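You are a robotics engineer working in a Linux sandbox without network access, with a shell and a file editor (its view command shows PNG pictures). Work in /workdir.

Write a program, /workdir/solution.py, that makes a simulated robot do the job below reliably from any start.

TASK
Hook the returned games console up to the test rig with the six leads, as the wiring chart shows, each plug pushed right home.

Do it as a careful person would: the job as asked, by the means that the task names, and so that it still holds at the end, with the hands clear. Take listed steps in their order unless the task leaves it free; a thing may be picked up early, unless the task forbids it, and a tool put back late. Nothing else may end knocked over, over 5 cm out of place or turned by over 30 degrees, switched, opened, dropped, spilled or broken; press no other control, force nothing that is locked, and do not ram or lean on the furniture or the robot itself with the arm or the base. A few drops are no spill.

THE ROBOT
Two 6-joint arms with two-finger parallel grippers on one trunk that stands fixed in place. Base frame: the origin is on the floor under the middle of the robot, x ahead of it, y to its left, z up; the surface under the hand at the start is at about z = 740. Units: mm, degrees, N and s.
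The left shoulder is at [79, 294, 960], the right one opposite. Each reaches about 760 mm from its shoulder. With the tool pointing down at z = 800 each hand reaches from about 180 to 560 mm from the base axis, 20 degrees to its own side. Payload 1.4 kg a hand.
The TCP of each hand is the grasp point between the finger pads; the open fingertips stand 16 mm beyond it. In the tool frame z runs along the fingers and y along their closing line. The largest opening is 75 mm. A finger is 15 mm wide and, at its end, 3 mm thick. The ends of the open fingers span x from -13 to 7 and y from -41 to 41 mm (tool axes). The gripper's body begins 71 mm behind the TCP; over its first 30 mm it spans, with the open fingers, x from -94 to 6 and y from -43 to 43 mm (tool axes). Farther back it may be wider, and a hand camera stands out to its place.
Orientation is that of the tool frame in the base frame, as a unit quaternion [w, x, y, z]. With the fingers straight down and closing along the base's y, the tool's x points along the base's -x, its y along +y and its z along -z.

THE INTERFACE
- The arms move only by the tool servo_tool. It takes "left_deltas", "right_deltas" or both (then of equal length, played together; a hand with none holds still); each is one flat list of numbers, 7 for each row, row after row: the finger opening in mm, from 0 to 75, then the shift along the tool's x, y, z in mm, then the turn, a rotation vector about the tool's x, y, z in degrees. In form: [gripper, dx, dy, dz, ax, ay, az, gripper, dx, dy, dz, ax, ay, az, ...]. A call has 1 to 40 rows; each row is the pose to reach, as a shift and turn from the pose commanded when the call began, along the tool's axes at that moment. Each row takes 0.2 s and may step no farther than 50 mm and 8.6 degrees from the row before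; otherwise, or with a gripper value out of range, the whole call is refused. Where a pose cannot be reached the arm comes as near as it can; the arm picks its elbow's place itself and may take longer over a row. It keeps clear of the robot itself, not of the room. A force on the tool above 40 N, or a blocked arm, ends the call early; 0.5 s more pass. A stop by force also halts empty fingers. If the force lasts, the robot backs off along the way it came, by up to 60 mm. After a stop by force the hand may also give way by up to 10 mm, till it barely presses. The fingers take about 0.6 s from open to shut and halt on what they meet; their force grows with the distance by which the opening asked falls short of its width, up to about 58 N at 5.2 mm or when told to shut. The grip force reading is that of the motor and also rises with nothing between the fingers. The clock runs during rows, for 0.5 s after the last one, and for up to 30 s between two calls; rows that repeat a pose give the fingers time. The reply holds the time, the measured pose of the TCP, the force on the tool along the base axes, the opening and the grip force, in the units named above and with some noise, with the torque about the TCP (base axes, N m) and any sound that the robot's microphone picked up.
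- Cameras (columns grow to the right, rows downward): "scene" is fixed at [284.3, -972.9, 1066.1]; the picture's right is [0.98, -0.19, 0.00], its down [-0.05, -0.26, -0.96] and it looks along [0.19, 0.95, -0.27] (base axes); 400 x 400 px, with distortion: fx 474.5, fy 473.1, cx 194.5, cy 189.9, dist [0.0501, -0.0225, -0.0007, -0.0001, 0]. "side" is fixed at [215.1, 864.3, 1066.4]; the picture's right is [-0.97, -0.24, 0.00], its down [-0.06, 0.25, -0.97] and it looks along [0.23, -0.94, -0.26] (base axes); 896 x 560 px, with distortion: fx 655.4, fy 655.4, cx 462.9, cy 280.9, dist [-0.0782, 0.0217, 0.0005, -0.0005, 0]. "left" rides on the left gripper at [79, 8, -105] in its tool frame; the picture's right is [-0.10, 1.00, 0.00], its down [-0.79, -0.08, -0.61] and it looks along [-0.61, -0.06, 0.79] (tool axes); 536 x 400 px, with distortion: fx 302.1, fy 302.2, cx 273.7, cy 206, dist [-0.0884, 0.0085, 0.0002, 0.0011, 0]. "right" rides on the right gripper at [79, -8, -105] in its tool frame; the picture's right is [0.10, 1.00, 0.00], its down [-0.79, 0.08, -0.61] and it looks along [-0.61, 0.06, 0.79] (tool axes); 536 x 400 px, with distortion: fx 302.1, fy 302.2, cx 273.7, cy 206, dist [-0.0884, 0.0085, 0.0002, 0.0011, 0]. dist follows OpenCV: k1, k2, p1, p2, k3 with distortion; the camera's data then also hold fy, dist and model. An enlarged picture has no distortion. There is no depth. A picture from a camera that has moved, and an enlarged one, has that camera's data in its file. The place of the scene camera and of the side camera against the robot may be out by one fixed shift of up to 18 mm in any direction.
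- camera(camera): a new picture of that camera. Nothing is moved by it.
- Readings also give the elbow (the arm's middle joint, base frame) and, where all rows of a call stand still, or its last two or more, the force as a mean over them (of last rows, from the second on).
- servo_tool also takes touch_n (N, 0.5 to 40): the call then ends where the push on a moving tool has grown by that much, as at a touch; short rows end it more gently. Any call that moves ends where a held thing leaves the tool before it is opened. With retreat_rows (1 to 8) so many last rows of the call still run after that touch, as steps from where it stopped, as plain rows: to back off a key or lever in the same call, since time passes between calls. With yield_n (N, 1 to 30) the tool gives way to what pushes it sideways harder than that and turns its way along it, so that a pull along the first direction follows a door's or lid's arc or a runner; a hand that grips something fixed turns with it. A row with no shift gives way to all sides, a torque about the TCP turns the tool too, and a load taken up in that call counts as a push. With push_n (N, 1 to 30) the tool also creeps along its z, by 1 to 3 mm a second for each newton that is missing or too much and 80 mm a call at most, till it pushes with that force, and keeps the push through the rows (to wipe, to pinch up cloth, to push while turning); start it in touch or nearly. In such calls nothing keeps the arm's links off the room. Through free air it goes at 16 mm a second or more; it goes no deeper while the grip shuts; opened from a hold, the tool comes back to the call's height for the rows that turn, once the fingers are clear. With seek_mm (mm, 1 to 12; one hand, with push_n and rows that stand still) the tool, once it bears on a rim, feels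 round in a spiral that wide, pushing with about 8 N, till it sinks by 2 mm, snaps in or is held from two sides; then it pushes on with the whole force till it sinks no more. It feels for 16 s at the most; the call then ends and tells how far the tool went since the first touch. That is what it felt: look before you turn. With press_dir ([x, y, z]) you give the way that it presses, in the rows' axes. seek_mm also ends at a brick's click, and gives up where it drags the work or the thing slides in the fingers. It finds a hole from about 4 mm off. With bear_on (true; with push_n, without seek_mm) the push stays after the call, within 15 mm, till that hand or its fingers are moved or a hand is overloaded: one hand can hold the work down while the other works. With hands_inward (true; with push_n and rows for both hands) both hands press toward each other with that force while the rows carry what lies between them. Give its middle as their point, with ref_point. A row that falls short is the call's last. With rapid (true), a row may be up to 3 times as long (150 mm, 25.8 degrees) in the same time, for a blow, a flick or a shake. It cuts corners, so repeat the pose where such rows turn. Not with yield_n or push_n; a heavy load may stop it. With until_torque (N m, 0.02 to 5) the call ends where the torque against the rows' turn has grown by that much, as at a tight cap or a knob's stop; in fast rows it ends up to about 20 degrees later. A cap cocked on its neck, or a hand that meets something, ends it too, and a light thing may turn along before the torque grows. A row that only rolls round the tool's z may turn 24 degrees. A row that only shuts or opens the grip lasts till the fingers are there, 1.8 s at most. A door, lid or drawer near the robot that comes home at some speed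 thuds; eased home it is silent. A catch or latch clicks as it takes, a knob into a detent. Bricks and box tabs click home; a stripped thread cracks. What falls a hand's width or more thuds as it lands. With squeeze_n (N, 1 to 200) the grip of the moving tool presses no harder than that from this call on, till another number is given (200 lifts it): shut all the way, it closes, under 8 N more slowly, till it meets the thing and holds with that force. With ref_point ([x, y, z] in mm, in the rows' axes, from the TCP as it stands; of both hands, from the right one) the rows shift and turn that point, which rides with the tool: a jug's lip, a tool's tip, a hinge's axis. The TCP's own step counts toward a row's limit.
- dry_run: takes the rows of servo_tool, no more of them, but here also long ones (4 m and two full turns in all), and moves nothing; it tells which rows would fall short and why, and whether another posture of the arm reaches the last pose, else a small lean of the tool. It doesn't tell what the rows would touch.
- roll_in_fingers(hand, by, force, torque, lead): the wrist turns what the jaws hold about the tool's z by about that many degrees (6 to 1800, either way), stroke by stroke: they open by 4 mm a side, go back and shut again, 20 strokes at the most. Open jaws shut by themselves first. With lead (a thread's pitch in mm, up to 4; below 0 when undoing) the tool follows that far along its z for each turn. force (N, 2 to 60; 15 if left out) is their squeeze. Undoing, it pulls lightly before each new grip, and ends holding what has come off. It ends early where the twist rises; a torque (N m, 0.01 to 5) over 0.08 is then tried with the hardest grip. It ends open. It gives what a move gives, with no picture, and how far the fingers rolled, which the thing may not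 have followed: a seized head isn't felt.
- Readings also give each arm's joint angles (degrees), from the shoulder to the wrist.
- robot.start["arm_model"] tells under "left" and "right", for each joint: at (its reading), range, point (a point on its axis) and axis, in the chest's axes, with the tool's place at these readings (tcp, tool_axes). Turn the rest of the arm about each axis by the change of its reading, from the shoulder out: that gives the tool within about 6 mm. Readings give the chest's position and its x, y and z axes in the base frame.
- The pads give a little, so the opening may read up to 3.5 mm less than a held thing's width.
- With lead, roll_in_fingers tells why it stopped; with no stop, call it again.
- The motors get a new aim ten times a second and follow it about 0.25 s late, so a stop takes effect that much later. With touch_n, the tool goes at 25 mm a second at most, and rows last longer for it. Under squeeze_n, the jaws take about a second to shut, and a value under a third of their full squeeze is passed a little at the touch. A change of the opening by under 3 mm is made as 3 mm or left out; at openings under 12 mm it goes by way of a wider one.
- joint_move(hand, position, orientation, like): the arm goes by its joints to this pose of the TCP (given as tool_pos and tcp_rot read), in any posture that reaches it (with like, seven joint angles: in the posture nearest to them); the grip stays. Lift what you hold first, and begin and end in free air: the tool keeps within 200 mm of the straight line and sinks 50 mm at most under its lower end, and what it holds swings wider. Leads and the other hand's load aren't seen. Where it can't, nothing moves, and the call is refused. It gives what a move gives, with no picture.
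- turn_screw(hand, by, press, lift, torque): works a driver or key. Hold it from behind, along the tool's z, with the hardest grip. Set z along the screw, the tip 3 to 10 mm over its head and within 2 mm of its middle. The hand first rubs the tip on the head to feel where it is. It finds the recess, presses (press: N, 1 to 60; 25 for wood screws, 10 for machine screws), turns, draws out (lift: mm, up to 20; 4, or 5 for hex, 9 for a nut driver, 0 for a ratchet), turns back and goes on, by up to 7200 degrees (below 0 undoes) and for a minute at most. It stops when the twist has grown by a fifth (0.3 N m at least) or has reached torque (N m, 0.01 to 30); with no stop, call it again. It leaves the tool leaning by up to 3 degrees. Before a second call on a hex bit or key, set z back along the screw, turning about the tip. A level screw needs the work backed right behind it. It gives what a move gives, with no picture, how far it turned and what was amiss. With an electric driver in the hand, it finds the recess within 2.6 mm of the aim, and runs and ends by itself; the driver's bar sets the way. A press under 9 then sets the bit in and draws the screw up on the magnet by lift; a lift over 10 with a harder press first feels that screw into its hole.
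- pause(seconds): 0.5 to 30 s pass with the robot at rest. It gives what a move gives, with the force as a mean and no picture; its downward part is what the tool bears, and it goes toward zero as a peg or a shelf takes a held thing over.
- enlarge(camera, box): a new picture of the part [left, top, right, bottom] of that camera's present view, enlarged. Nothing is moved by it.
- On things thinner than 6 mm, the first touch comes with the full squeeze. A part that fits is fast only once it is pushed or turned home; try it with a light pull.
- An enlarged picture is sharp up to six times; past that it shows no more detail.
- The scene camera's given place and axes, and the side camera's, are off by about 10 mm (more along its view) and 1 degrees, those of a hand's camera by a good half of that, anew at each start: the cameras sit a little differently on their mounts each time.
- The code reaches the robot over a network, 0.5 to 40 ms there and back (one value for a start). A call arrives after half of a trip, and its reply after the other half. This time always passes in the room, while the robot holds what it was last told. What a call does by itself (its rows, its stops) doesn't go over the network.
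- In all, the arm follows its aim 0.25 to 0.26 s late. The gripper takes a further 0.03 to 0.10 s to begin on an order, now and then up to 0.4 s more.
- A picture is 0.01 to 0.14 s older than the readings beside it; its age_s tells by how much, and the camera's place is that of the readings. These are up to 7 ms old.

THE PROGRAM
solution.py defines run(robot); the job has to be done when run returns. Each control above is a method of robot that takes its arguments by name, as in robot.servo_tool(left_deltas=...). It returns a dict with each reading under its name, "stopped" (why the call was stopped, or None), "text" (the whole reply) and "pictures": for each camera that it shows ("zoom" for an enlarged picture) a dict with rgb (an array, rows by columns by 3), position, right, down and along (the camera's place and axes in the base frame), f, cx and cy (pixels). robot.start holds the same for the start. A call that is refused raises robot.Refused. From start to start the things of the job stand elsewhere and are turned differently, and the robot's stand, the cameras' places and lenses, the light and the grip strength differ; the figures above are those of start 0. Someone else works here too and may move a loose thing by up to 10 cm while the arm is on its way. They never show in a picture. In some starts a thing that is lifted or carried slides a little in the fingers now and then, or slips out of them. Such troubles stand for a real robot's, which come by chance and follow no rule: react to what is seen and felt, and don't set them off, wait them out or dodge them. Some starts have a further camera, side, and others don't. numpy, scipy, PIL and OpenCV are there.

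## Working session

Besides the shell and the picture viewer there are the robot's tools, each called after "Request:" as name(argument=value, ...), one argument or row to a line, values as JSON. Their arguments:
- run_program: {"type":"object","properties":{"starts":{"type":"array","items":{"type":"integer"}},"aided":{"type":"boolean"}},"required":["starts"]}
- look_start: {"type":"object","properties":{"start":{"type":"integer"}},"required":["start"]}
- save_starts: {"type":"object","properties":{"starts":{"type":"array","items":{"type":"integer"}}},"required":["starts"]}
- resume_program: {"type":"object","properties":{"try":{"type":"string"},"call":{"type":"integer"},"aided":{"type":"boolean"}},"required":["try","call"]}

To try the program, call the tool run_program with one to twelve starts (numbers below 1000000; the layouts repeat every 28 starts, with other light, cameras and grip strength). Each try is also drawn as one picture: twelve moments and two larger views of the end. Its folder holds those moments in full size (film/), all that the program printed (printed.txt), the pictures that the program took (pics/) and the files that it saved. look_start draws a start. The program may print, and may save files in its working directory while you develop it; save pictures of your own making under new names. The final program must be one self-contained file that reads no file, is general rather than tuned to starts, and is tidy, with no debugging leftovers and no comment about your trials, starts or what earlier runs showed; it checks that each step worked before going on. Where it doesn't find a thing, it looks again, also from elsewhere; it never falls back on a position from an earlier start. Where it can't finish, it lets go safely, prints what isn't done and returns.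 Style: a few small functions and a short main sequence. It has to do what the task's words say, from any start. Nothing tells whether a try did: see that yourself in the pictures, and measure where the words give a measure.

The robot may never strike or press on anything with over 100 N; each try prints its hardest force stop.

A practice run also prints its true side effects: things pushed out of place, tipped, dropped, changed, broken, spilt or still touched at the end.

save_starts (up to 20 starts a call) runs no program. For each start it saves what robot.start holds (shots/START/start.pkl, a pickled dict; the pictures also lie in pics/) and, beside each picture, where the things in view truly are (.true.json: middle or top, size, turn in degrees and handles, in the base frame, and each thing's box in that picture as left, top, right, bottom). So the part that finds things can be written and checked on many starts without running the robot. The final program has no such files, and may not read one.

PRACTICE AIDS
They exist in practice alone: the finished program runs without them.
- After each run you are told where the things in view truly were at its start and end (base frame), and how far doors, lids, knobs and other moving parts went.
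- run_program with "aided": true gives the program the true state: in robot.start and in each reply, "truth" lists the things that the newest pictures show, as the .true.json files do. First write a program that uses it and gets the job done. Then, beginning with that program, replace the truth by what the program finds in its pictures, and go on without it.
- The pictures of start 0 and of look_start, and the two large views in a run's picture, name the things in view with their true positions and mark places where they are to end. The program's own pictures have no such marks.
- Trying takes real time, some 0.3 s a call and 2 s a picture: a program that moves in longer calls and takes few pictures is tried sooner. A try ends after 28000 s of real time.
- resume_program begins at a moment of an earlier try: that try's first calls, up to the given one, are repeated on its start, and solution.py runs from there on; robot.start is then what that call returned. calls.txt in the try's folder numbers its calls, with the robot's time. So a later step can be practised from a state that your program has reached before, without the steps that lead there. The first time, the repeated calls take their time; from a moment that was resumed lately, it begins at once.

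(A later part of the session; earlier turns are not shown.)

```bash
cd /workdir && ls && cat mk.sh && wc -l src/*
```

```text
__pycache__
a5.py
ba.py
ba2.py
base.py
core.py
dbg.py
ds.py
ds2.py
ds3.py
ds4.py
ds5.py
dv.py
e1.py
e10.py
e11.py
e12.py
e13.py
e14.py
e14b.py
e15.py
e16.py
e2.py
e3.py
e4.py
e5.py
e6.py
e7.py
e8.py
e8_base.py
e9.py
ed.py
ev.sh
gb.py
grab
grab.py
harness.py
lg.py
lg.sh
lint.py
lv.sh
mk.sh
mkt.sh
mkx.sh
mont.py
o1.py
o2.py
o3.py
ov.py
pics
pv.py
rp.py
runs
rv.py
sh.py
shots
sm.py
sol029.py
sol034.py
sol038.py
solution.py
src
src_old1
src_old2
src_old3
src_old4
src_old5
src_old6
src_old7
src_old8
start0
sv.py
t1.py
t10.py
t11.py
t12.py
t13.py
t14.py
t15.py
t16.py
t17.py
t18.py
t19.py
t2.py
t20.py
t21.py
t22.py
t23.py
t24.py
t25.py
t26.py
t27.py
t28.py
t29.py
t3.py
t30.py
t31.py
t32.py
t33.py
t34.py
t35.py
t36.py
t37.py
t38.py
t39.py
t3a.py
t4.py
t40.py
t41.py
t42.py
t43.py
t44.py
t45.py
t46.py
t47.py
t48.py
t49.py
t5.py
t50.py
t51.py
t52.py
t53.py
t54.py
t55.py
t56.py
t57.py
t58.py
t59.py
t6.py
t60.py
t61.py
t62.py
t63.py
t64.py
t65.py
t66.py
t67.py
t68.py
t69.py
t7.py
t70.py
t71.py
t72.py
t73.py
t74.py
t75.py
t76.py
t77.py
t78.py
t79.py
t8.py
t80.py
t81.py
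t82.py
t83.py
t84.py
t85.py
t86.py
t87.py
t9.py
tmp
tr.py
vw.py
x1.py
x2.sh
x_common.py
cat src/[a-y]_*.py > core.py
if [ "$1" = final ]; then cat core.py src/z_main.py | grep -v '# DEV$' > solution.py; exit; fi
cat core.py ${1:-src/z_main.py} harness.py > solution.py
if [ -n "$2" ]; then echo "REPLAY=('/workdir/runs/$2',$3)" >> solution.py; fi
python3 -m py_compile solution.py
  100 src/a_head.py
   56 src/b_view.py
  144 src/c_face.py
  136 src/d_plug.py
   53 src/d_spot.py
  200 src/e_hand.py
  140 src/f_find.py
  181 src/g_pick.py
  237 src/h_dock.py
  203 src/z_main.py
 1450 total
```

```bash
cd /workdir && cat src/a_head.py src/b_view.py src/c_face.py
```

```text
"""Wire the games console to the test rig with the six leads.

Lengths are in mm, angles in degrees, poses are 4 x 4 matrices.  A plug's frame has its origin in the middle of the
body's front, x toward the tip and z up.  A socket's frame has its origin on the box's face, x into the box, z up.
"""
import itertools
from collections import namedtuple
from contextlib import suppress

import cv2
import numpy as np
from PIL import Image, ImageDraw, ImageFont
from scipy.spatial.transform import Rotation

Lead = namedtuple("Lead", "name hand body tip hole cable glow")
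Socket = namedtuple("Socket", "face y lead label light_label")

# body: length, width, height; tip: its length; hole: width and height, or a diameter; cable: its length;
# glow: by how much the light on a held plug's upper edge makes it look higher than it is
BLACK = Lead("black", "left", (32, 13, 13), 10, (7.0,), 370, 0)
RED = Lead("red", "left", (34, 21, 12), 9, (15.6, 6.1), 366, 0.4)
GREEN = Lead("green", "left", (28, 12, 12), 14, (4.9,), 288, 0.4)
WHITE = Lead("white", "right", (32, 17, 10), 9, (13.8, 6.2), 280, 0.8)
BLUE = Lead("blue", "right", (32, 17, 10), 9, (13.8, 6.2), 370, 0.5)
YELLOW = Lead("yellow", "right", (30, 15, 14), 14, (13.5, 9.6), 375, 0.4)
LEADS = (BLACK, RED, GREEN, WHITE, BLUE, YELLOW)
PLAIN = (BLACK, WHITE)

# The wiring chart, with each socket's place along the console's face or along the row of the rig's boxes.
SOCKETS = (
    Socket("console", 115, BLACK, "DC IN", False), Socket("rig", 412, BLACK, "DC OUT", True),
    Socket("console", 69, RED, "VIDEO", False), Socket("rig", 307.2, RED, "VIDEO IN", True),
    Socket("console", 23, GREEN, "AUDIO", False), Socket("rig", 232, GREEN, "AUDIO IN", True),
    Socket("console", -23, WHITE, "USB 1", False), Socket("rig", -210.2, WHITE, "DRIVE", False),
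    Socket("console", -69, BLUE, "USB 2", False), Socket("rig", -310, BLUE, "STICK", True),
    Socket("console", -115, YELLOW, "NET", False), Socket("rig", -412, YELLOW, "NET IN", True),
)
LETTER_WIDTH = {" ": 3.26, "I": 3.26, "1": 6.55, "2": 6.55, "T": 7.2, "E": 7.85, "S": 7.85, "V": 7.85, "O": 9.15}
# Stretches of the console's top edge and ends, which no plug hides: y and z of their middles, and of their normals.
CONSOLE_EDGES = ([(y, 23.9, 0, 1) for y in range(-135, 136, 30)]
                 + [(148.7 * side, z, side, 0) for side in (-1, 1) for z in (-16, -4, 8)])
BENCH = 740
SOCKET_HEIGHT = 34


class Setback(Exception):
    """A step didn't work out."""


class Crowded(Setback):
    """A plug can't be gripped where it lies."""


def check(condition, trouble, kind=Setback):
    if not condition:
        raise kind(trouble)


# ---------------------------------------------------------------- geometry

def pose(shift=(0, 0, 0), turn=(0, 0, 0)):
    T = np.eye(4)
    T[:3, :3] = Rotation.from_rotvec(np.radians(turn)).as_matrix()
    T[:3, 3] = shift
    return T


def offset(A, B):
    """The shift and turn that lead from pose A to pose B, in A's axes."""
    D = np.linalg.solve(A, B)
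    return np.r_[D[:3, 3], np.degrees(Rotation.from_matrix(D[:3, :3]).as_rotvec())]


def moved(T, step):
    return T @ pose(step[:3], step[3:])


def apply(T, points):
    return np.asarray(points, float) @ T[:3, :3].T + T[:3, 3]


def unit(v):
    return v / (np.linalg.norm(v, axis=-1, keepdims=True) + 1e-12)


def heading(T):
    return np.degrees(np.arctan2(T[1, 0], T[0, 0]))


def roll_of(T):
    return np.degrees(np.arctan2(T[2, 1], T[2, 2]))


def ticks(middle, half, step):
    return middle - step * np.arange(-round(half / step), round(half / step) + 1)


def grid(us, vs):
    return np.meshgrid(np.asarray(us, float), np.asarray(vs, float))


# ---------------------------------------------------------------- pictures

class View:
    """A picture with its camera, and a mask of what hides the scene in it."""

    def __init__(self, picture):
        self.rgb = cv2.GaussianBlur(picture["rgb"].astype(np.float32), (0, 0), 0.6)
        axes = Rotation.from_matrix(np.array([picture[k] for k in ("right", "down", "along")]).T)
        self.camera = pose(picture["position"], np.degrees(axes.as_rotvec()))
        self.focus = np.array([picture["f"], picture.get("fy", picture["f"])])
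        self.centre = np.array([picture["cx"], picture["cy"]])
        self.dist = np.asarray(picture.get("dist", np.zeros(5)), float)
        self.clear = np.ones(self.rgb.shape[:2], np.uint8)

    @property
    def eye(self):
        return self.camera[:3, 3]

    def pixel(self, points):
        d = (points - self.eye) @ self.camera[:3, :3]
        x, y = np.moveaxis(np.clip(d[..., :2] / np.maximum(d[..., 2:], 1), -1.8, 1.8), -1, 0)
        k1, k2, p1, p2, _ = self.dist
        r2 = x * x + y * y
        k = 1 + k1 * r2 + k2 * r2 * r2
        bent = [x * k + 2 * p1 * x * y + p2 * (r2 + 2 * x * x), y * k + 2 * p2 * x * y + p1 * (r2 + 2 * y * y)]
        return np.stack(bent, -1) * self.focus + self.centre

    def scale(self, point):
        """Pixels to the millimetre at that point."""
        return self.focus[0] / ((point - self.eye) @ self.camera[:3, 2])

    def sample(self, pixels):
        """The colours at these pixels, and whether each is a clear sight of the scene."""
        u, v = pixels[..., 0].astype(np.float32), pixels[..., 1].astype(np.float32)
        return (cv2.remap(self.rgb, u, v, cv2.INTER_LINEAR, borderMode=cv2.BORDER_REPLICATE),
                cv2.remap(self.clear, u, v, cv2.INTER_NEAREST) > 0)

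    def hide(self, corners):
        """Mask the convex solid with these corners."""
        cv2.fillConvexPoly(self.clear, cv2.convexHull(np.round(self.pixel(corners)).astype(np.int32)), 0)


def solve_pose(view, start, prior, spread, points, pixels, normals, noise):
    """The pose near the prior at which each model point lies on its pixel, as measured along its normal."""
    def misses(x):
        return ((view.pixel(apply(moved(prior, x), points)) - pixels) * normals).sum(1) / noise

    x = offset(prior, start)
    for width in (30, 10, 5, 3, 2, 2):
        r = misses(x)
        J = np.array([misses(x + 0.01 * e) - r for e in np.eye(6)]).T / 0.01
        weighted = J.T / (1 + (r / width) ** 2)
        x = x - np.linalg.solve(weighted @ J + np.diag(np.power(spread, -2.0)), weighted @ r + x / np.square(spread))
    return moved(prior, x), np.abs(misses(x))


# ---------------------------------------------------------------- the boxes' faces

LABEL_MARK, PLUG_MARK = -20, 4  # how high over its hole a socket's label is, and the front edge of a plug in it


def draw_socket(socket):
    """How a socket looks with its label and plate: 10 pixels to the mm, the hole at column 400 and row 300."""
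    tile = np.full((700, 800), 190 if socket.face == "console" else 80 if socket.light_label else 150, np.uint8)
    if socket.face == "rig":
        tile[300 - 124:300 + 125, 400 - 191:400 + 192] = 200
    half = np.round(np.array(socket.lead.hole) * 5).astype(int)
    if len(half) == 1:
        cv2.circle(tile, (400, 300), int(half[0]), 60, -1)
    else:
        tile[300 - half[1]:301 + half[1], 400 - half[0]:401 + half[0]] = 60
    ink = Image.new("L", tile.shape[::-1])
    widths = [10 * LETTER_WIDTH.get(letter, 8.5) for letter in socket.label]
    for letter, left, width in zip(socket.label, 397 - sum(widths) / 2 + np.cumsum([0] + widths), widths):
        ImageDraw.Draw(ink).text((left + width / 2, 541), letter, 255, ImageFont.load_default(110), "ms", stroke_width=3)
    return np.float32(tile + np.asarray(ink) / 255 * ((200.0 if socket.light_label else 50.0) - tile))


TILES = {socket: draw_socket(socket) for socket in SOCKETS}


def marks(socket):
    """Patches by which a socket is known, as (y, z, half width, half height) from its hole."""
    half = sum(LETTER_WIDTH.get(letter, 8.5) for letter in socket.label) / 2
    found = [(0, 0, socket.lead.hole[0] / 2 + 3, socket.lead.hole[-1] / 2 + 3)]
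    found += [(y, LABEL_MARK, 7, 6) for y in np.linspace(4 - half, half - 4, int(half / 4.2) + 1)]
    if socket.face == "rig":
        found += [(17 * i, 10 * k, 6, 5) for i in (-1, 1) for k in (-1, 1)]
    return found


def masked_match(image, seen, patch):
    """The correlation of a patch with the seen part of an image at each shift."""
    def slide(a, b):
        return cv2.matchTemplate(a, b, cv2.TM_CCORR)

    m = seen.astype(np.float32)
    image, patch, ones = (image - image.mean()) * m, patch - patch.mean(), np.ones_like(patch)
    n = slide(m, ones) + 1e-3
    a, b = slide(image, ones), slide(m, patch)
    image_spread = np.maximum(slide(image * image, ones) - a * a / n, 0) + 2 * n
    patch_spread = np.maximum(slide(m, patch * patch) - b * b / n, 1e-3)
    enough = (n > 0.55 * patch.size) & (patch_spread > 0.55 * (patch * patch).sum())
    return np.where(enough, (slide(image, patch) - a * b / n) / np.sqrt(image_spread * patch_spread), -1)


def face_window(view, frame, mark, reach, step):
    """The colours round a mark's place on a face, seen square on, and which of them are in clear sight."""
    y, z, wide, high = mark
    ys, zs = grid(ticks(y, wide + reach, step), ticks(z, high + reach, step))
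    return view.sample(view.pixel(apply(frame, np.stack([0 * ys, ys, zs], -1))))


def best_shift(image, seen, patch, step, least):
    """How far from the image's middle the patch is found, and how like it is there, or None."""
    score = masked_match(image, seen, patch)
    row, col = np.unravel_index(score.argmax(), score.shape)
    near = score[row - 1:row + 2, col - 1:col + 2]
    if score[row, col] < least or near.shape != (3, 3) or near.min() < 0:
        return None
    peak = [0.5 * (a - c) / (a - 2 * b + c - 1e-9) for a, b, c in (near[1], near[:, 1])]
    return *(step * (np.array(score.shape[::-1]) // 2 - (col, row) - peak)), score[row, col]


def match_mark(view, frame, socket, mark, reach, step):
    """How far from its supposed place on the face a socket's mark is seen, and how like it is, or None."""
    (y, z, wide, high), (colours, seen) = mark, face_window(view, frame, mark, reach, step)
    if seen.sum() * step ** 2 < 2 * wide * high:
        return None
    us, vs = grid(400 - 10 * ticks(y, wide, step), 300 - 10 * ticks(z, high, step))
    blur = 10 * max(1.2 / view.scale(frame[:3, 3]) ** 1.3, 0.6 * step)
    patch = cv2.remap(cv2.GaussianBlur(TILES[socket], (0, 0), min(blur, 15)), np.float32(us), np.float32(vs), 1)
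    return best_shift(cv2.GaussianBlur(colours[..., 1], (0, 0), 0.5), seen, patch, step, 0.62 if z else 0.88)


def match_seated(view, frame, lead, reach, step):
    """The same for the front of a brightly coloured plug that sits in the socket."""
    mark = 0, PLUG_MARK, lead.body[1] / 2 + 5, 7
    colours, seen = face_window(view, frame, mark, reach, step)
    if lead in PLAIN or not seen.any():
        return None
    eye, solid = apply(np.linalg.inv(frame), view.eye), body_corners(lead, -0.15)
    shadow = eye[1:] + (solid - eye)[:, 1:] * eye[0] / (eye[0] - solid[:, :1])
    half = np.round(np.divide(mark[2:], step)).astype(int)
    hull = cv2.convexHull(np.int32(16 * ((mark[:2] - shadow) / step + half)))
    patch = cv2.GaussianBlur(cv2.fillConvexPoly(np.zeros(2 * half[::-1] + 1, np.float32), hull, 1, shift=4), (0, 0), 1)
    return best_shift(np.float32(100 * likeness(colours, lead, np.median(colours[seen], 0))), seen, patch, step, 0.85)


def agreeing(matches, slack):
    """The best set of matches that one shift, with a slight turn and scale, explains."""
    own = matches[:, 0] + 1j * matches[:, 1]
    seen = own + matches[:, 2] + 1j * matches[:, 3]
    apart, seen_apart = own - own[:, None], seen - seen[:, None]
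    stretch = (seen_apart + 1e-6) / (apart + 1e-6)
    fits = abs(stretch[..., None] * apart[:, None] - seen_apart[:, None]) < slack + 0.02 * abs(apart[:, None])
    fits = (fits & (abs(stretch - 1) < 0.08 * slack)[..., None]).reshape(-1, len(own))
    return matches[fits[(fits @ (matches[:, 4] - 0.5)).argmax()]]


def match_edges(view, frame, socket, reach):
    """For the console's edges that are seen near their places: the point, its pixel, the normal there and the noise."""
    across, along = grid(np.arange(-reach, reach, 0.2), range(-5, 6))
    for y, z, *normal in CONSOLE_EDGES if socket.face == "console" else ():
        point, normal, way = np.array([(0, y - socket.y, z), (0, *normal), (0, *normal[::-1])])
        colours, seen = view.sample(view.pixel(apply(frame, point + across[..., None] * normal + along[..., None] * way)))
        slope = np.gradient(np.log(np.median(colours[..., 1], 0) + 10), 0.2)
        slope = slope if normal[2] else abs(slope)
        if seen.all() and slope.max() > 0.08 and 3 < slope.argmax() < len(slope) - 4:
            weight = np.maximum(slope - 0.6 * slope.max(), 0) * (abs(across[0] - across[0, slope.argmax()]) < 2)
            pixel, farther = view.pixel(apply(frame, point + weight @ across[0] / weight.sum() * normal + [0 * way, way]))
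            noise = view.scale(apply(frame, point)) * (0.3 if normal[2] else 0.6)
            yield point, pixel, unit((farther - pixel)[::-1] * (1, -1)), noise


def match_marks(view, frame, socket, reach, step):
    """For the marks that agree on a face, twice each: the point, its pixel, a direction and the noise along it."""
    found = []
    for other in (other for other in SOCKETS if other.face == socket.face):
        y, own = other.y - socket.y, frame @ pose((0, other.y - socket.y, 0))
        matches = [(y + mark[0], mark[1], match_mark(view, own, other, mark, reach, step)) for mark in marks(other)]
        matches += [(y, PLUG_MARK, match_seated(view, own, other.lead, reach, step))] * (other is not socket)
        found += [(y, z, *match) for y, z, match in matches if match]
    for y, z, dy, dz, _ in agreeing(np.array(found), 3 * step) if len(found) > 1 else ():
        noise = view.scale(apply(frame, (0, y, z))) * {LABEL_MARK: 1.1 * step, PLUG_MARK: 0.8}.get(z, 0.35 * step)
        for direction in np.eye(2):
            yield (-0.5 * (z == 0), y, z), view.pixel(apply(frame, (0, y + dy, z + dz))), direction, noise


def fit_socket(view, socket, prior, spread, reach):
    """A socket's pose within reach of the prior, by all the marks on its face, and how many of them agree."""
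    frame = prior
    for reach, step in ((reach, 0.6), (min(reach, 6), 0.5), (2, 0.3)):
        marked = list(match_marks(view, frame, socket, reach, step))
        if not marked:
            return prior, 0
        edges = list(match_edges(view, frame, socket, min(reach + 1, 6))) if reach <= 8 else []
        frame, misses = solve_pose(view, frame, prior, spread, *map(np.array, zip(*marked, *edges)))
    return frame, (misses[:len(marked)].reshape(-1, 2).max(1) < 3).sum() + (misses[len(marked):] < 2).sum() // 3
```

```bash
cd /workdir && cat src/d_plug.py src/d_spot.py src/e_hand.py
```

```text
# ---------------------------------------------------------------- plugs

ROUNDING = 1.5  # of a body's edges
RIM = 0.2  # the shaded rim by which a body looks smaller than it is
MAP_STEP = 1.5  # a pixel's size in a map of the bench


def corners(low, high):
    return np.array(list(itertools.product(*zip(low, high))), float)


def body_corners(lead, margin=0.0, tip=0.0, boot=0.0):
    length, width, height = lead.body
    high = np.array([tip, width / 2, height / 2]) + margin
    return corners(np.array([-length - boot, -width / 2, -height / 2]) - margin, high)


def silhouette(view, plug, solid, rounding):
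    """Points round a box with rounded edges as the view sees it, with their outward normals, in the plug's frame."""
    ring = solid[cv2.convexHull(np.float32(view.pixel(apply(plug, solid))), returnPoints=False).ravel()]
    sides, sight = np.roll(ring, -1, 0) - ring, apply(np.linalg.inv(plug), view.eye) - ring
    outward = unit(np.cross(sides, sight))
    outward *= np.sign((outward * (ring - solid.mean(0))).sum(1))[:, None]
    points, normals = [], []
    for start, side, normal, before, ray in zip(ring, sides, outward, np.roll(outward, 1, 0), sight):
        shares = np.linspace(0, 1, int(np.clip(np.linalg.norm(np.cross(side, unit(ray))), 2, 14)))
        points += [start] + [start + share * side for share in shares]
        normals += [unit(normal + before)] + [normal] * len(shares)
    return np.array(points) + rounding * np.array(normals), np.array(normals)


def outline(view, lead, plug):
    """The part of the body's silhouette that the cable's boot doesn't hide."""
    points, normals = silhouette(view, plug, body_corners(lead, -ROUNDING), ROUNDING - RIM)
    boot = apply(plug, np.outer(np.arange(1, 16), [-1, 0, 0]) + [-lead.body[0], 0, 0])
    apart = np.linalg.norm(view.pixel(apply(plug, points))[:, None] - view.pixel(boot), axis=2).min(1)
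    free = apart > 4 * view.scale(boot[0])
    return points[free], normals[free]


def held_outline(view, lead, plug):
    """The outline with little of the sides, which the fingers crowd.

    Black and white plugs are hard to tell from the boxes, so theirs takes in the crease between top and rear.
    """
    (length, width, height), (points, normals) = lead.body, outline(view, lead, plug)
    kept = (abs(normals[:, 1]) < 0.8) | (np.arange(len(points)) % 3 == 0)
    crease = np.linspace(*((1.4 - length, y, height / 2 - 0.2) for y in (2 - width / 2, width / 2 - 2)), 12 * (lead in PLAIN))
    across = np.tile((-0.7, 0, -0.7) if lead is WHITE else (0.7, 0, 0.7), (len(crease), 1))
    return np.vstack([points[kept], crease]), np.vstack([normals[kept], across])


def tip_outline(view, lead, plug):
    """The part of the tip's silhouette that the body doesn't hide."""
    half = np.array([lead.hole[0], lead.hole[-1]]) / 2 - 1.3
    points, normals = silhouette(view, plug, corners((0, *-half), (lead.tip - 0.5, *half)), 0.5)
    body = cv2.convexHull(np.float32(view.pixel(apply(plug, body_corners(lead, 0.5)))))
    free = [cv2.pointPolygonTest(body, pixel.tolist(), False) < 0 for pixel in view.pixel(apply(plug, points))]
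    return points[free], normals[free]


def likeness(rgb, lead, bench):
    """From 0 to 1, how much these colours are like the lead's; bench is the colour of the lit bench."""
    r, g, b = np.moveaxis(np.log((rgb + 6) / (bench + 6)), -1, 0)
    tint = np.maximum(np.maximum(r, g), b) - np.minimum(np.minimum(r, g), b)
    grey = np.clip(2 - tint / 0.2, 0, 1)
    return np.clip({"red": (r - g - 0.5 * abs(g - b)) / 0.5, "green": (g - np.maximum(r, b)) / 0.25,
                    "blue": (np.minimum(b - r, 2 * (b - g))) / 0.5, "yellow": (np.minimum(r, g) - b - 0.1) / 0.6,
                    "black": grey * (-g - 0.45) / 0.45, "white": grey * (g - 0.03) / 0.25}[lead.name], 0, 1)


def contrast(one, other):
    return np.linalg.norm((one - other) / (one + other + 30), axis=-1)


def edge_strengths(view, lead, bench, trust, pixels, normals, steps):
    """How much like the plug's border the picture is at each of the steps along each normal."""
    spots = pixels[:, None] + steps[:, None] * normals[:, None]
    (inner, seen), (outer, seen_too) = (view.sample(spots + 1.2 * k * normals[:, None]) for k in (-1, 1))
    change, drop = contrast(inner, outer), likeness(inner, lead, bench) - likeness(outer, lead, bench)
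    return change, np.tanh(change / 0.08) * (0.6 + trust * drop) * (seen & seen_too)


def fit_plug(view, lead, prior, spread, tries, bench, held=False):
    """The pose of a plug in a view and the share of its outline that is seen there.

    Of the tries, each a step from the prior, those whose outlines lie best on the picture's edges are refined.
    A held plug turns about the pads, and any other about its front.
    """
    def shapes(plug):
        found = [shape(view, lead, plug @ pose(-pivot)) for shape in (held_outline if held else outline, tip_outline)]
        return [(points - pivot, normals) for points, normals in found]

    def projected(plug, points, normals):
        pixels = view.pixel(apply(plug, points))
        return pixels, unit(view.pixel(apply(plug, points + 0.1 * normals)) - pixels)

    def support(plug, shape, slack):
        if len(shape[0]) == 0:
            return 0.0, 0.0
        steps = np.linspace(-slack, slack, 5) * scale
        change, strength = edge_strengths(view, lead, bench, trust, *projected(plug, *shape), steps)
        return np.tanh(change / 0.08).max(1).mean(), strength.max(1).mean()

    def score(plug, body, tip, slack):
        strain = np.square(offset(prior, plug) / spread).sum()
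        return support(plug, body, slack)[1] + 0.015 * len(tip[0]) ** 0.8 * support(plug, tip, 0.7)[0] - 0.012 * strain

    def refined(plug):
        for reach in (1.6, 1.0, 0.6, 0.5):
            points, normals = shapes(plug)[0]
            pixels, normals = projected(plug, points, normals)
            steps = np.arange(-1, 1, 0.5 / max(reach * scale, 2.5)) * max(reach * scale, 2.5)
            change, strength = edge_strengths(view, lead, bench, trust, pixels, normals, steps)
            best = (strength * np.sqrt(change) * (1 - 0.4 * (steps / steps[0]) ** 2)).argmax(1)
            at = np.arange(len(best)), best
            weight = np.maximum(change - 0.6 * change[at][:, None], 0) * (abs(steps - steps[best][:, None]) < 2)
            pixels = pixels + normals * (weight @ steps / (weight.sum(1) + 1e-9))[:, None]
            good = strength[at] > 0.15
            plug, misses = solve_pose(view, plug, prior, np.divide(spread, 3), points[good], pixels[good],
                                      normals[good], max(0.15 * scale, 0.4))
        seen = max(view.sample(pixels[None])[1].sum(), 0.4 * len(pixels))
        share = np.minimum(strength[at][good] / 0.6, 1)[misses < 2].sum() / seen
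        return score(plug, *shapes(plug), 0.25), plug @ pose(-pivot), share

    pivot, trust = held * np.array([8 - lead.body[0], 0, 0]), 0.4 if held and lead in PLAIN else 1
    scale, prior = view.scale(prior[:3, 3]), prior @ pose(pivot)
    rolled = {roll: shapes(prior @ pose(turn=(roll, 0, 0))) for roll in set(tries[:, 3])}
    scores = np.array([score(moved(prior, step), *rolled[step[3]], 0.7) for step in tries])
    fits = []
    while len(fits) < 5 and scores.max() > -9:
        step = tries[scores.argmax()]
        fits.append(refined(moved(prior, step)))
        scores[np.linalg.norm((tries - step) * (1, 1, 1, 0.15, 0.4, 0.3), axis=1) < 3.2] = -9
    return max(fits, key=lambda fit: fit[0])[1:]


def plug_shapes(like, lead):
    """Where a map of likeness shows a plug with its cable behind it, as (score, place, way) in complex numbers."""
    def along(us, vs):
        """The likeness on these lines of each try, as an array of tries by us by vs."""
        spots = np.complex64((tries[:, None, None] + ways[:, None, None] * np.add.outer(us, 1j * np.array(vs))) / MAP_STEP)
        flat = spots.reshape(len(tries), -1)
        return cv2.remap(like, flat.real.copy(), flat.imag.copy(), cv2.INTER_LINEAR).reshape(spots.shape)

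    length, width, height = lead.body
    blobs = cv2.GaussianBlur(like, (0, 0), 4 / MAP_STEP) - cv2.GaussianBlur(like, (0, 0), 14 / MAP_STEP)
    shifts = np.add.outer(np.arange(-10, 11, 2) + length / 2, [-2j, 0, 2j]).ravel()
    ways = np.repeat(np.exp(1j * np.radians(np.arange(0, 360, 5))), len(shifts))
    lengthwise = np.linspace(2 - length, -2, 10)
    for row, col in np.argwhere((blobs > 0.15) & (blobs == cv2.dilate(blobs, np.ones((19, 19))))):
        tries = MAP_STEP * (col + 1j * row) + ways * np.resize(shifts, len(ways))
        body = sum(along(lengthwise, [2 - size / 2, 0, size / 2 - 2]).mean(1).min(1) for size in (width, height)) / 2
        sides = along(lengthwise, [-width / 2 - 8, width / 2 + 8]).mean(1).max(1)
        ahead = along(np.arange(lead.tip + 7, lead.tip + 20, 3), [-3, 0, 3]).max(2).mean(1)
        rear = along(-length - np.arange(8, 32, 3), [-9, -3, -1.5, 0, 1.5, 3, 9])
        shoulders = rear[..., [0, -1]].max(2).mean(1)
        cable = rear[..., 1:-1].max(2).mean(1) - shoulders
        scores = (body - np.max([sides, ahead, shoulders], 0)) * (0.5 + 0.5 * np.clip(2 * cable, 0, 1)) + 0.1 * cable
        yield scores.max(), tries[scores.argmax()], ways[scores.argmax()]


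def spot_plugs(view, lead, height):
    """The places on a bench of that height that look like a plug of this lead, as (score, pose), the best first."""
    xs, ys = grid(np.arange(150, 600, MAP_STEP), view.eye[1] + np.arange(-260, 260, MAP_STEP))
    points = np.stack([xs, ys, np.full_like(xs, height + lead.body[2] / 2)], -1)
    colours, seen = view.sample(view.pixel(points))
    colours[~seen] = np.median(colours[seen], 0)
    bench, found = np.float32(cv2.medianBlur(np.uint8(colours), 41)), []
    for sheen in (1, 1.3):
        for score, place, way in plug_shapes(np.float32(likeness(colours, lead, sheen * bench) * seen), lead):
            plug = pose(points[0, 0] + (place.real, place.imag, 0), (0, 0, np.angle(way, True)))
            if score > 0.25 and view.sample(view.pixel(apply(plug, body_corners(lead, 1, 6, 10)))[None])[1].all():
                found.append((score, plug))
    return sorted(found, key=lambda spot: -spot[0])


def turned_round(lead, plug):
    return plug @ pose((-lead.body[0], 0, 0), (0, 0, 180))


def cable_behind(view, lead, plug):
    """From 0 to 1, how clearly a strand of the lead's colour is seen behind a plug's body."""
    xs, ys = grid(-lead.body[0] - np.arange(15, 28, 2), range(-35, 36))
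    colours, seen = view.sample(view.pixel(apply(plug, np.stack([xs, ys, 0 * xs - 1], -1))))
    strand = np.clip(np.minimum(*(contrast(colours, np.roll(colours, k, 0)) for k in (-5, 5))) / 0.3, 0, 1)
    like = np.maximum(*(likeness(colours, lead, np.median(colours[abs(ys) < wide], 0)) for wide in (12, 36)))
    return (strand * like * seen)[abs(ys[:, 0]) < 8].max(0).mean()

# ---------------------------------------------------------------- arms

JOINTS = [0, 1, 3, 4, 5, 6]
FRICTION = np.array([0.26, 0.95, 0.55, 0.35, 0.4, 0.33])  # how far each joint trails its aim
RUN_UP = np.array([1.3, 3, 2.6, 1.8, 1.6, 1.5])  # how far each joint has to turn till it trails steadily
MOST_SAG = np.array([2, 2.5, 2.5, 6, 6, 4])  # how far each joint's aim may be set off against a load
STIFFNESS = np.array([80, 80, 80, 10, 10, 10])  # N m to the radian
FINGER = ((16, -7, 2.6), (0, -17, 5.2), (-16, -29, 9.2), (-52, -57, 23), (-71, -94, 25))  # z, front x, thickness
FINGER_BACK = 6.5
FINGERTIP = 16.5  # how far below the TCP the leaning fingers end
TILT = 25  # the fingers' forward lean on a plug, which keeps them off the boxes
MOST_LEAN = 48  # how far the fingers may lean sideways on the bench


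def tool_at(point, yaw=0.0, tilt=0.0):
    return pose(point, (0, 0, yaw)) @ pose(turn=(0, 180 - tilt, 0))


def finger_pieces(opening, margin):
    """The corners of convex pieces that make up the fingers, in the tool's frame."""
    for side, ends in itertools.product((-1, 1), zip(FINGER, FINGER[1:])):
        yield np.array([(x, side * (opening / 2 + y), z + margin) for z, front, thick in ends
                        for x in (front - margin, FINGER_BACK + margin) for y in (-margin, thick + margin)])


class Hand:
    """One arm with its gripper and camera.  Its poses are those that the motors read."""

    def __init__(self, robot, side):
        self.robot, self.side, self.sign = robot, side, 1 if side == "left" else -1
        self.model = {key: np.array(value, float) for key, value in robot.start["arm_model"][side].items()}
        self.chest = np.round(robot.start["chest position"])
        self.snapped, self.grip, self.lag, self.drive, self.sags = False, 75, np.zeros(6), np.zeros(6), [np.zeros(6)]
        self.read(robot.start)
        self.aim, self.aim_known = self.tool, False
        self.lens = View(robot.start["pictures"][side])
        self.told_mount = self.mount = None
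        self.bench, self.faces, self.turns = None, {}, {}

    def call(self, control, **arguments):
        try:
            reply = getattr(self.robot, control)(**arguments)
        except self.robot.Refused as refusal:
            raise Setback(str(refusal)) from refusal
        self.snapped |= "snap" in str(reply.get("heard"))
        if reply.get('heard'): say('  HEARD', control, reply['heard'])  # DEV
        return reply

    def read(self, reply):
        w, x, y, z = reply[self.side + "_tcp_rot"]
        self.tool = pose(reply[self.side + "_tool_pos"], np.degrees(Rotation.from_quat([x, y, z, w]).as_rotvec()))
        self.force = np.array(reply[self.side + "_wrist_force"])  # DEV
        self.opening = reply[self.side + "_width"]
        self.posture = list(reply[self.side + "_joint angles"])
        self.joints = np.array(self.posture)[JOINTS]
        self.stopped = reply.get("stopped") or "out of reach" in reply.get("text", "")
        self.reply = reply  # DEV

    def forward(self, joints):
        """The tool's pose at these joint angles, and how it shifts and turns for a degree of each."""
        T, axes, pivots = pose(self.chest), [], []
        for k, angle in zip(JOINTS, joints):
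            axis, pivot = unit(self.model["axis"][k]), self.model["point"][k]
            axes.append(T[:3, :3] @ axis)
            pivots.append(apply(T, pivot))
            T = T @ pose(pivot, axis * (angle - self.model["at"][k])) @ pose(-pivot)
        T = T @ pose(self.model["tcp"], np.degrees(Rotation.from_matrix(self.model["tool_axes"].T).as_rotvec()))
        return T, np.c_[np.radians(np.cross(axes, T[:3, 3] - pivots)), axes].T

    def inverse(self, tool):
        joints = self.joints.copy()
        for _ in range(30):
            T, J = self.forward(joints)
            step = np.linalg.lstsq(J, (offset(T, tool).reshape(2, 3) @ T[:3, :3].T).ravel(), rcond=None)[0]
            joints += step * min(1, 20 / (abs(step).max() + 1e-9))
            if abs(step).max() < 1e-3:
                break
        return (joints + 180) % 360 - 180

    def jump(self, tool):
        """Go by the joints, in free air."""
        x, y, z, w = Rotation.from_matrix(tool[:3, :3]).as_quat().tolist()
        self.read(self.call("joint_move", hand=self.side, position=tool[:3, 3].tolist(), orientation=[w, x, y, z],
                            like=self.posture))
        self.aim, self.aim_known = tool, not self.stopped

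    def send(self, *aims, speed=150, grip=None, wait=0, may_stop=False):
        """Lead the arm's aim through these poses."""
        self.grip = self.grip if grip is None else grip
        path = [self.aim]
        for aim in aims:
            start, step = path[-1], offset(path[-1], aim)
            rows = int(max(np.linalg.norm(step[:3]) / (0.2 * speed), np.linalg.norm(step[3:]) / max(8, speed / 30))) + 1
            path += [moved(start, step * (k + 1) / rows) for k in range(rows)]
        path = path[1:] + path[-1:] * wait
        for first in range(0, len(path), 40):
            part = path[first:first + 40]
            rows = [float(value) for aim in part for value in (self.grip, *offset(self.aim, aim))]
            self.read(self.call("servo_tool", **{self.side + "_deltas": rows}, rapid=speed > 250))
            self.aim = part[-1]
            if self.stopped:
                say('  STOP', self.reply['stopped'], [l for l in self.reply['text'].split('\n') if 'out of reach' in l])  # DEV
                self.aim, self.aim_known = self.tool, False
                check(may_stop, "the arm was stopped")
                return

    def rise(self):
        """Go up into free air, and there make sure of the aim."""
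        if self.aim[2, 3] < 830:
            self.send(pose((0, 0, 850 - self.aim[2, 3])) @ self.aim, may_stop=True)
        if not self.aim_known:
            with suppress(Setback):
                self.jump(pose((0, 0, np.clip(870 - self.tool[2, 3], -10, 15))) @ self.tool)

    def travel(self, tool, may_stop=False):
        """Rise and go to a pose with open fingers, turning the way round that the wrist can."""
        self.rise()
        self.lag = np.median(self.sags, 0) + self.drive
        midway = self.forward((self.joints + self.inverse(tool)) / 2)[0]
        midway[:3, 3] = (self.aim + tool)[:3, 3] / 2
        self.send(midway, tool, speed=240, grip=75, may_stop=may_stop)

    def strain(self, tool):
        """By how many degrees a joint would leave its handy range at this pose; below 0 where there's some to spare."""
        joints, (low, high) = self.inverse(tool), self.model["range"][JOINTS].T
        if abs(offset(self.forward(joints)[0], tool)).max() > 1:
            return 99
        return max(24 - joints[2], joints[2] - high[2] + 15, *(low + 3 - joints), *(joints - high + 3))

    def can_reach(self, tool):
        return self.strain(tool) < 0

    def line_up(self, tool, run, within, tries):
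        """Come to rest at a pose after a run, so that each joint's friction is taken up for going on that way."""
        goal = self.inverse(tool)
        run_up = goal - self.inverse(pose(np.negative(run)) @ tool)
        drive, run_up = np.sign(run_up) * FRICTION, np.sign(run_up) * np.maximum(abs(run_up), RUN_UP)
        self.lag, self.drive = self.lag - self.drive + drive, drive
        for _ in range(tries):
            self.send(*(self.forward(goal + self.lag - share * run_up)[0] for share in (1, 1, *np.linspace(1, 0, 9))))
            error, miss = goal - self.inverse(self.tool), self.tool[:3, 3] - tool[:3, 3]
            self.lag += np.clip(error, -2, 2) * np.clip(abs(error) / 0.3, 0.5, 1)
            self.lag = drive + np.clip(self.lag - drive, -MOST_SAG, MOST_SAG)
            say('   line', miss, self.lag - self.drive)  # DEV
            if np.linalg.norm(np.cross(miss, unit(run))) < within and np.linalg.norm(miss) < 3 * within:
                self.sags.append(self.lag - drive)
                break
        check(np.linalg.norm(miss) < 16, "the hand is held back")

    def aim_for(self, tool, push=(0, 0, 0), point=(0, 0, 0)):
        """The aim that brings the lined-up tool to a pose, and makes a point of it push there with a force."""
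        joints = self.inverse(tool)
        wrench = np.r_[push, np.cross(tool[:3, :3] @ point, push) * np.radians(1)]
        torque = np.degrees(self.forward(joints)[1].T @ wrench) / 1000
        return self.forward(joints + self.lag + np.degrees(torque / STIFFNESS))[0]

    def relax(self):
        """Stop pushing on what the tool holds or touches."""
        self.send(self.forward(self.inverse(self.tool) + self.lag - self.drive)[0], speed=240, may_stop=True)

    def view(self, picture):
        """A picture of this hand's camera, with the fingers masked."""
        view = View(picture)
        if self.mount is None:
            self.told_mount = self.mount = np.linalg.solve(self.tool, view.camera)
        view.tool = view.camera @ np.linalg.inv(self.told_mount)
        view.camera = view.tool @ self.mount
        for piece in (*finger_pieces(self.opening, 0.3), corners((-94, -62, -85), (9, 62, -58))):
            view.hide(apply(view.tool, piece))
        return view

    def look(self, at=None, span=0):
        """The camera's whole view, or an enlarged one that reaches span mm to each side of a point."""
        if at is None:
            return self.view(self.call("camera", camera=self.side)["pictures"][self.side])
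        self.lens.camera, size = self.tool @ self.mount, np.array(self.lens.rgb.shape[1::-1])
        half = size / 2 * np.clip(2 * span * self.lens.scale(at) / size[0], 1 / 6, 0.98)
        middle = np.clip(self.lens.pixel(at), half, size - half)
        box = np.round(np.r_[middle - half, middle + half]).astype(int).tolist()
        return self.view(self.call("enlarge", camera=self.side, box=box)["pictures"]["zoom"])

    def find_fingertips(self, views):
        """Learn where the camera sits against the open fingers, from views in which only they stay the same."""
        slopes, angles = grid(np.arange(-0.42, 0.42, 0.001), np.radians(np.arange(24, 40, 0.05)))
        rays = np.stack([-np.sin(angles), slopes, np.cos(angles)], -1)
        image = np.max([v.sample(v.pixel(v.eye + 99 * rays @ v.tool[:3, :3].T))[0].mean(2) for v in views], 0)
        dark = image < (np.median(image) + np.percentile(image, 2)) / 2
        tips = []
        for columns in (slopes[0] < 0, slopes[0] >= 0):
            _, parts = cv2.connectedComponents(np.uint8(dark & columns))
            finger = parts == np.bincount(parts[-1][parts[-1] > 0]).argmax()
            row = np.argmax(finger.sum(1) > 6) + 20
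            tips.append((angles[row, 0], slopes[row][finger[row]].mean()))
        (angle, slope), (skew, spread) = np.mean(tips, 0), np.subtract(tips[1], tips[0])
        sight = np.array([-np.sin(angle), slope, np.cos(angle)])
        self.mount = pose(turn=-np.degrees(skew / spread) * sight) @ self.mount
        self.mount[:3, 3] = (FINGER_BACK, 0, 11.3) - sight * (self.opening + 2.9) / spread
        say('camera roll', -np.degrees(skew / spread), self.mount[:3, 3] - self.told_mount[:3, 3])  # DEV
        self.bench = np.median(views[1].rgb[:150].reshape(-1, 3), 0)
```

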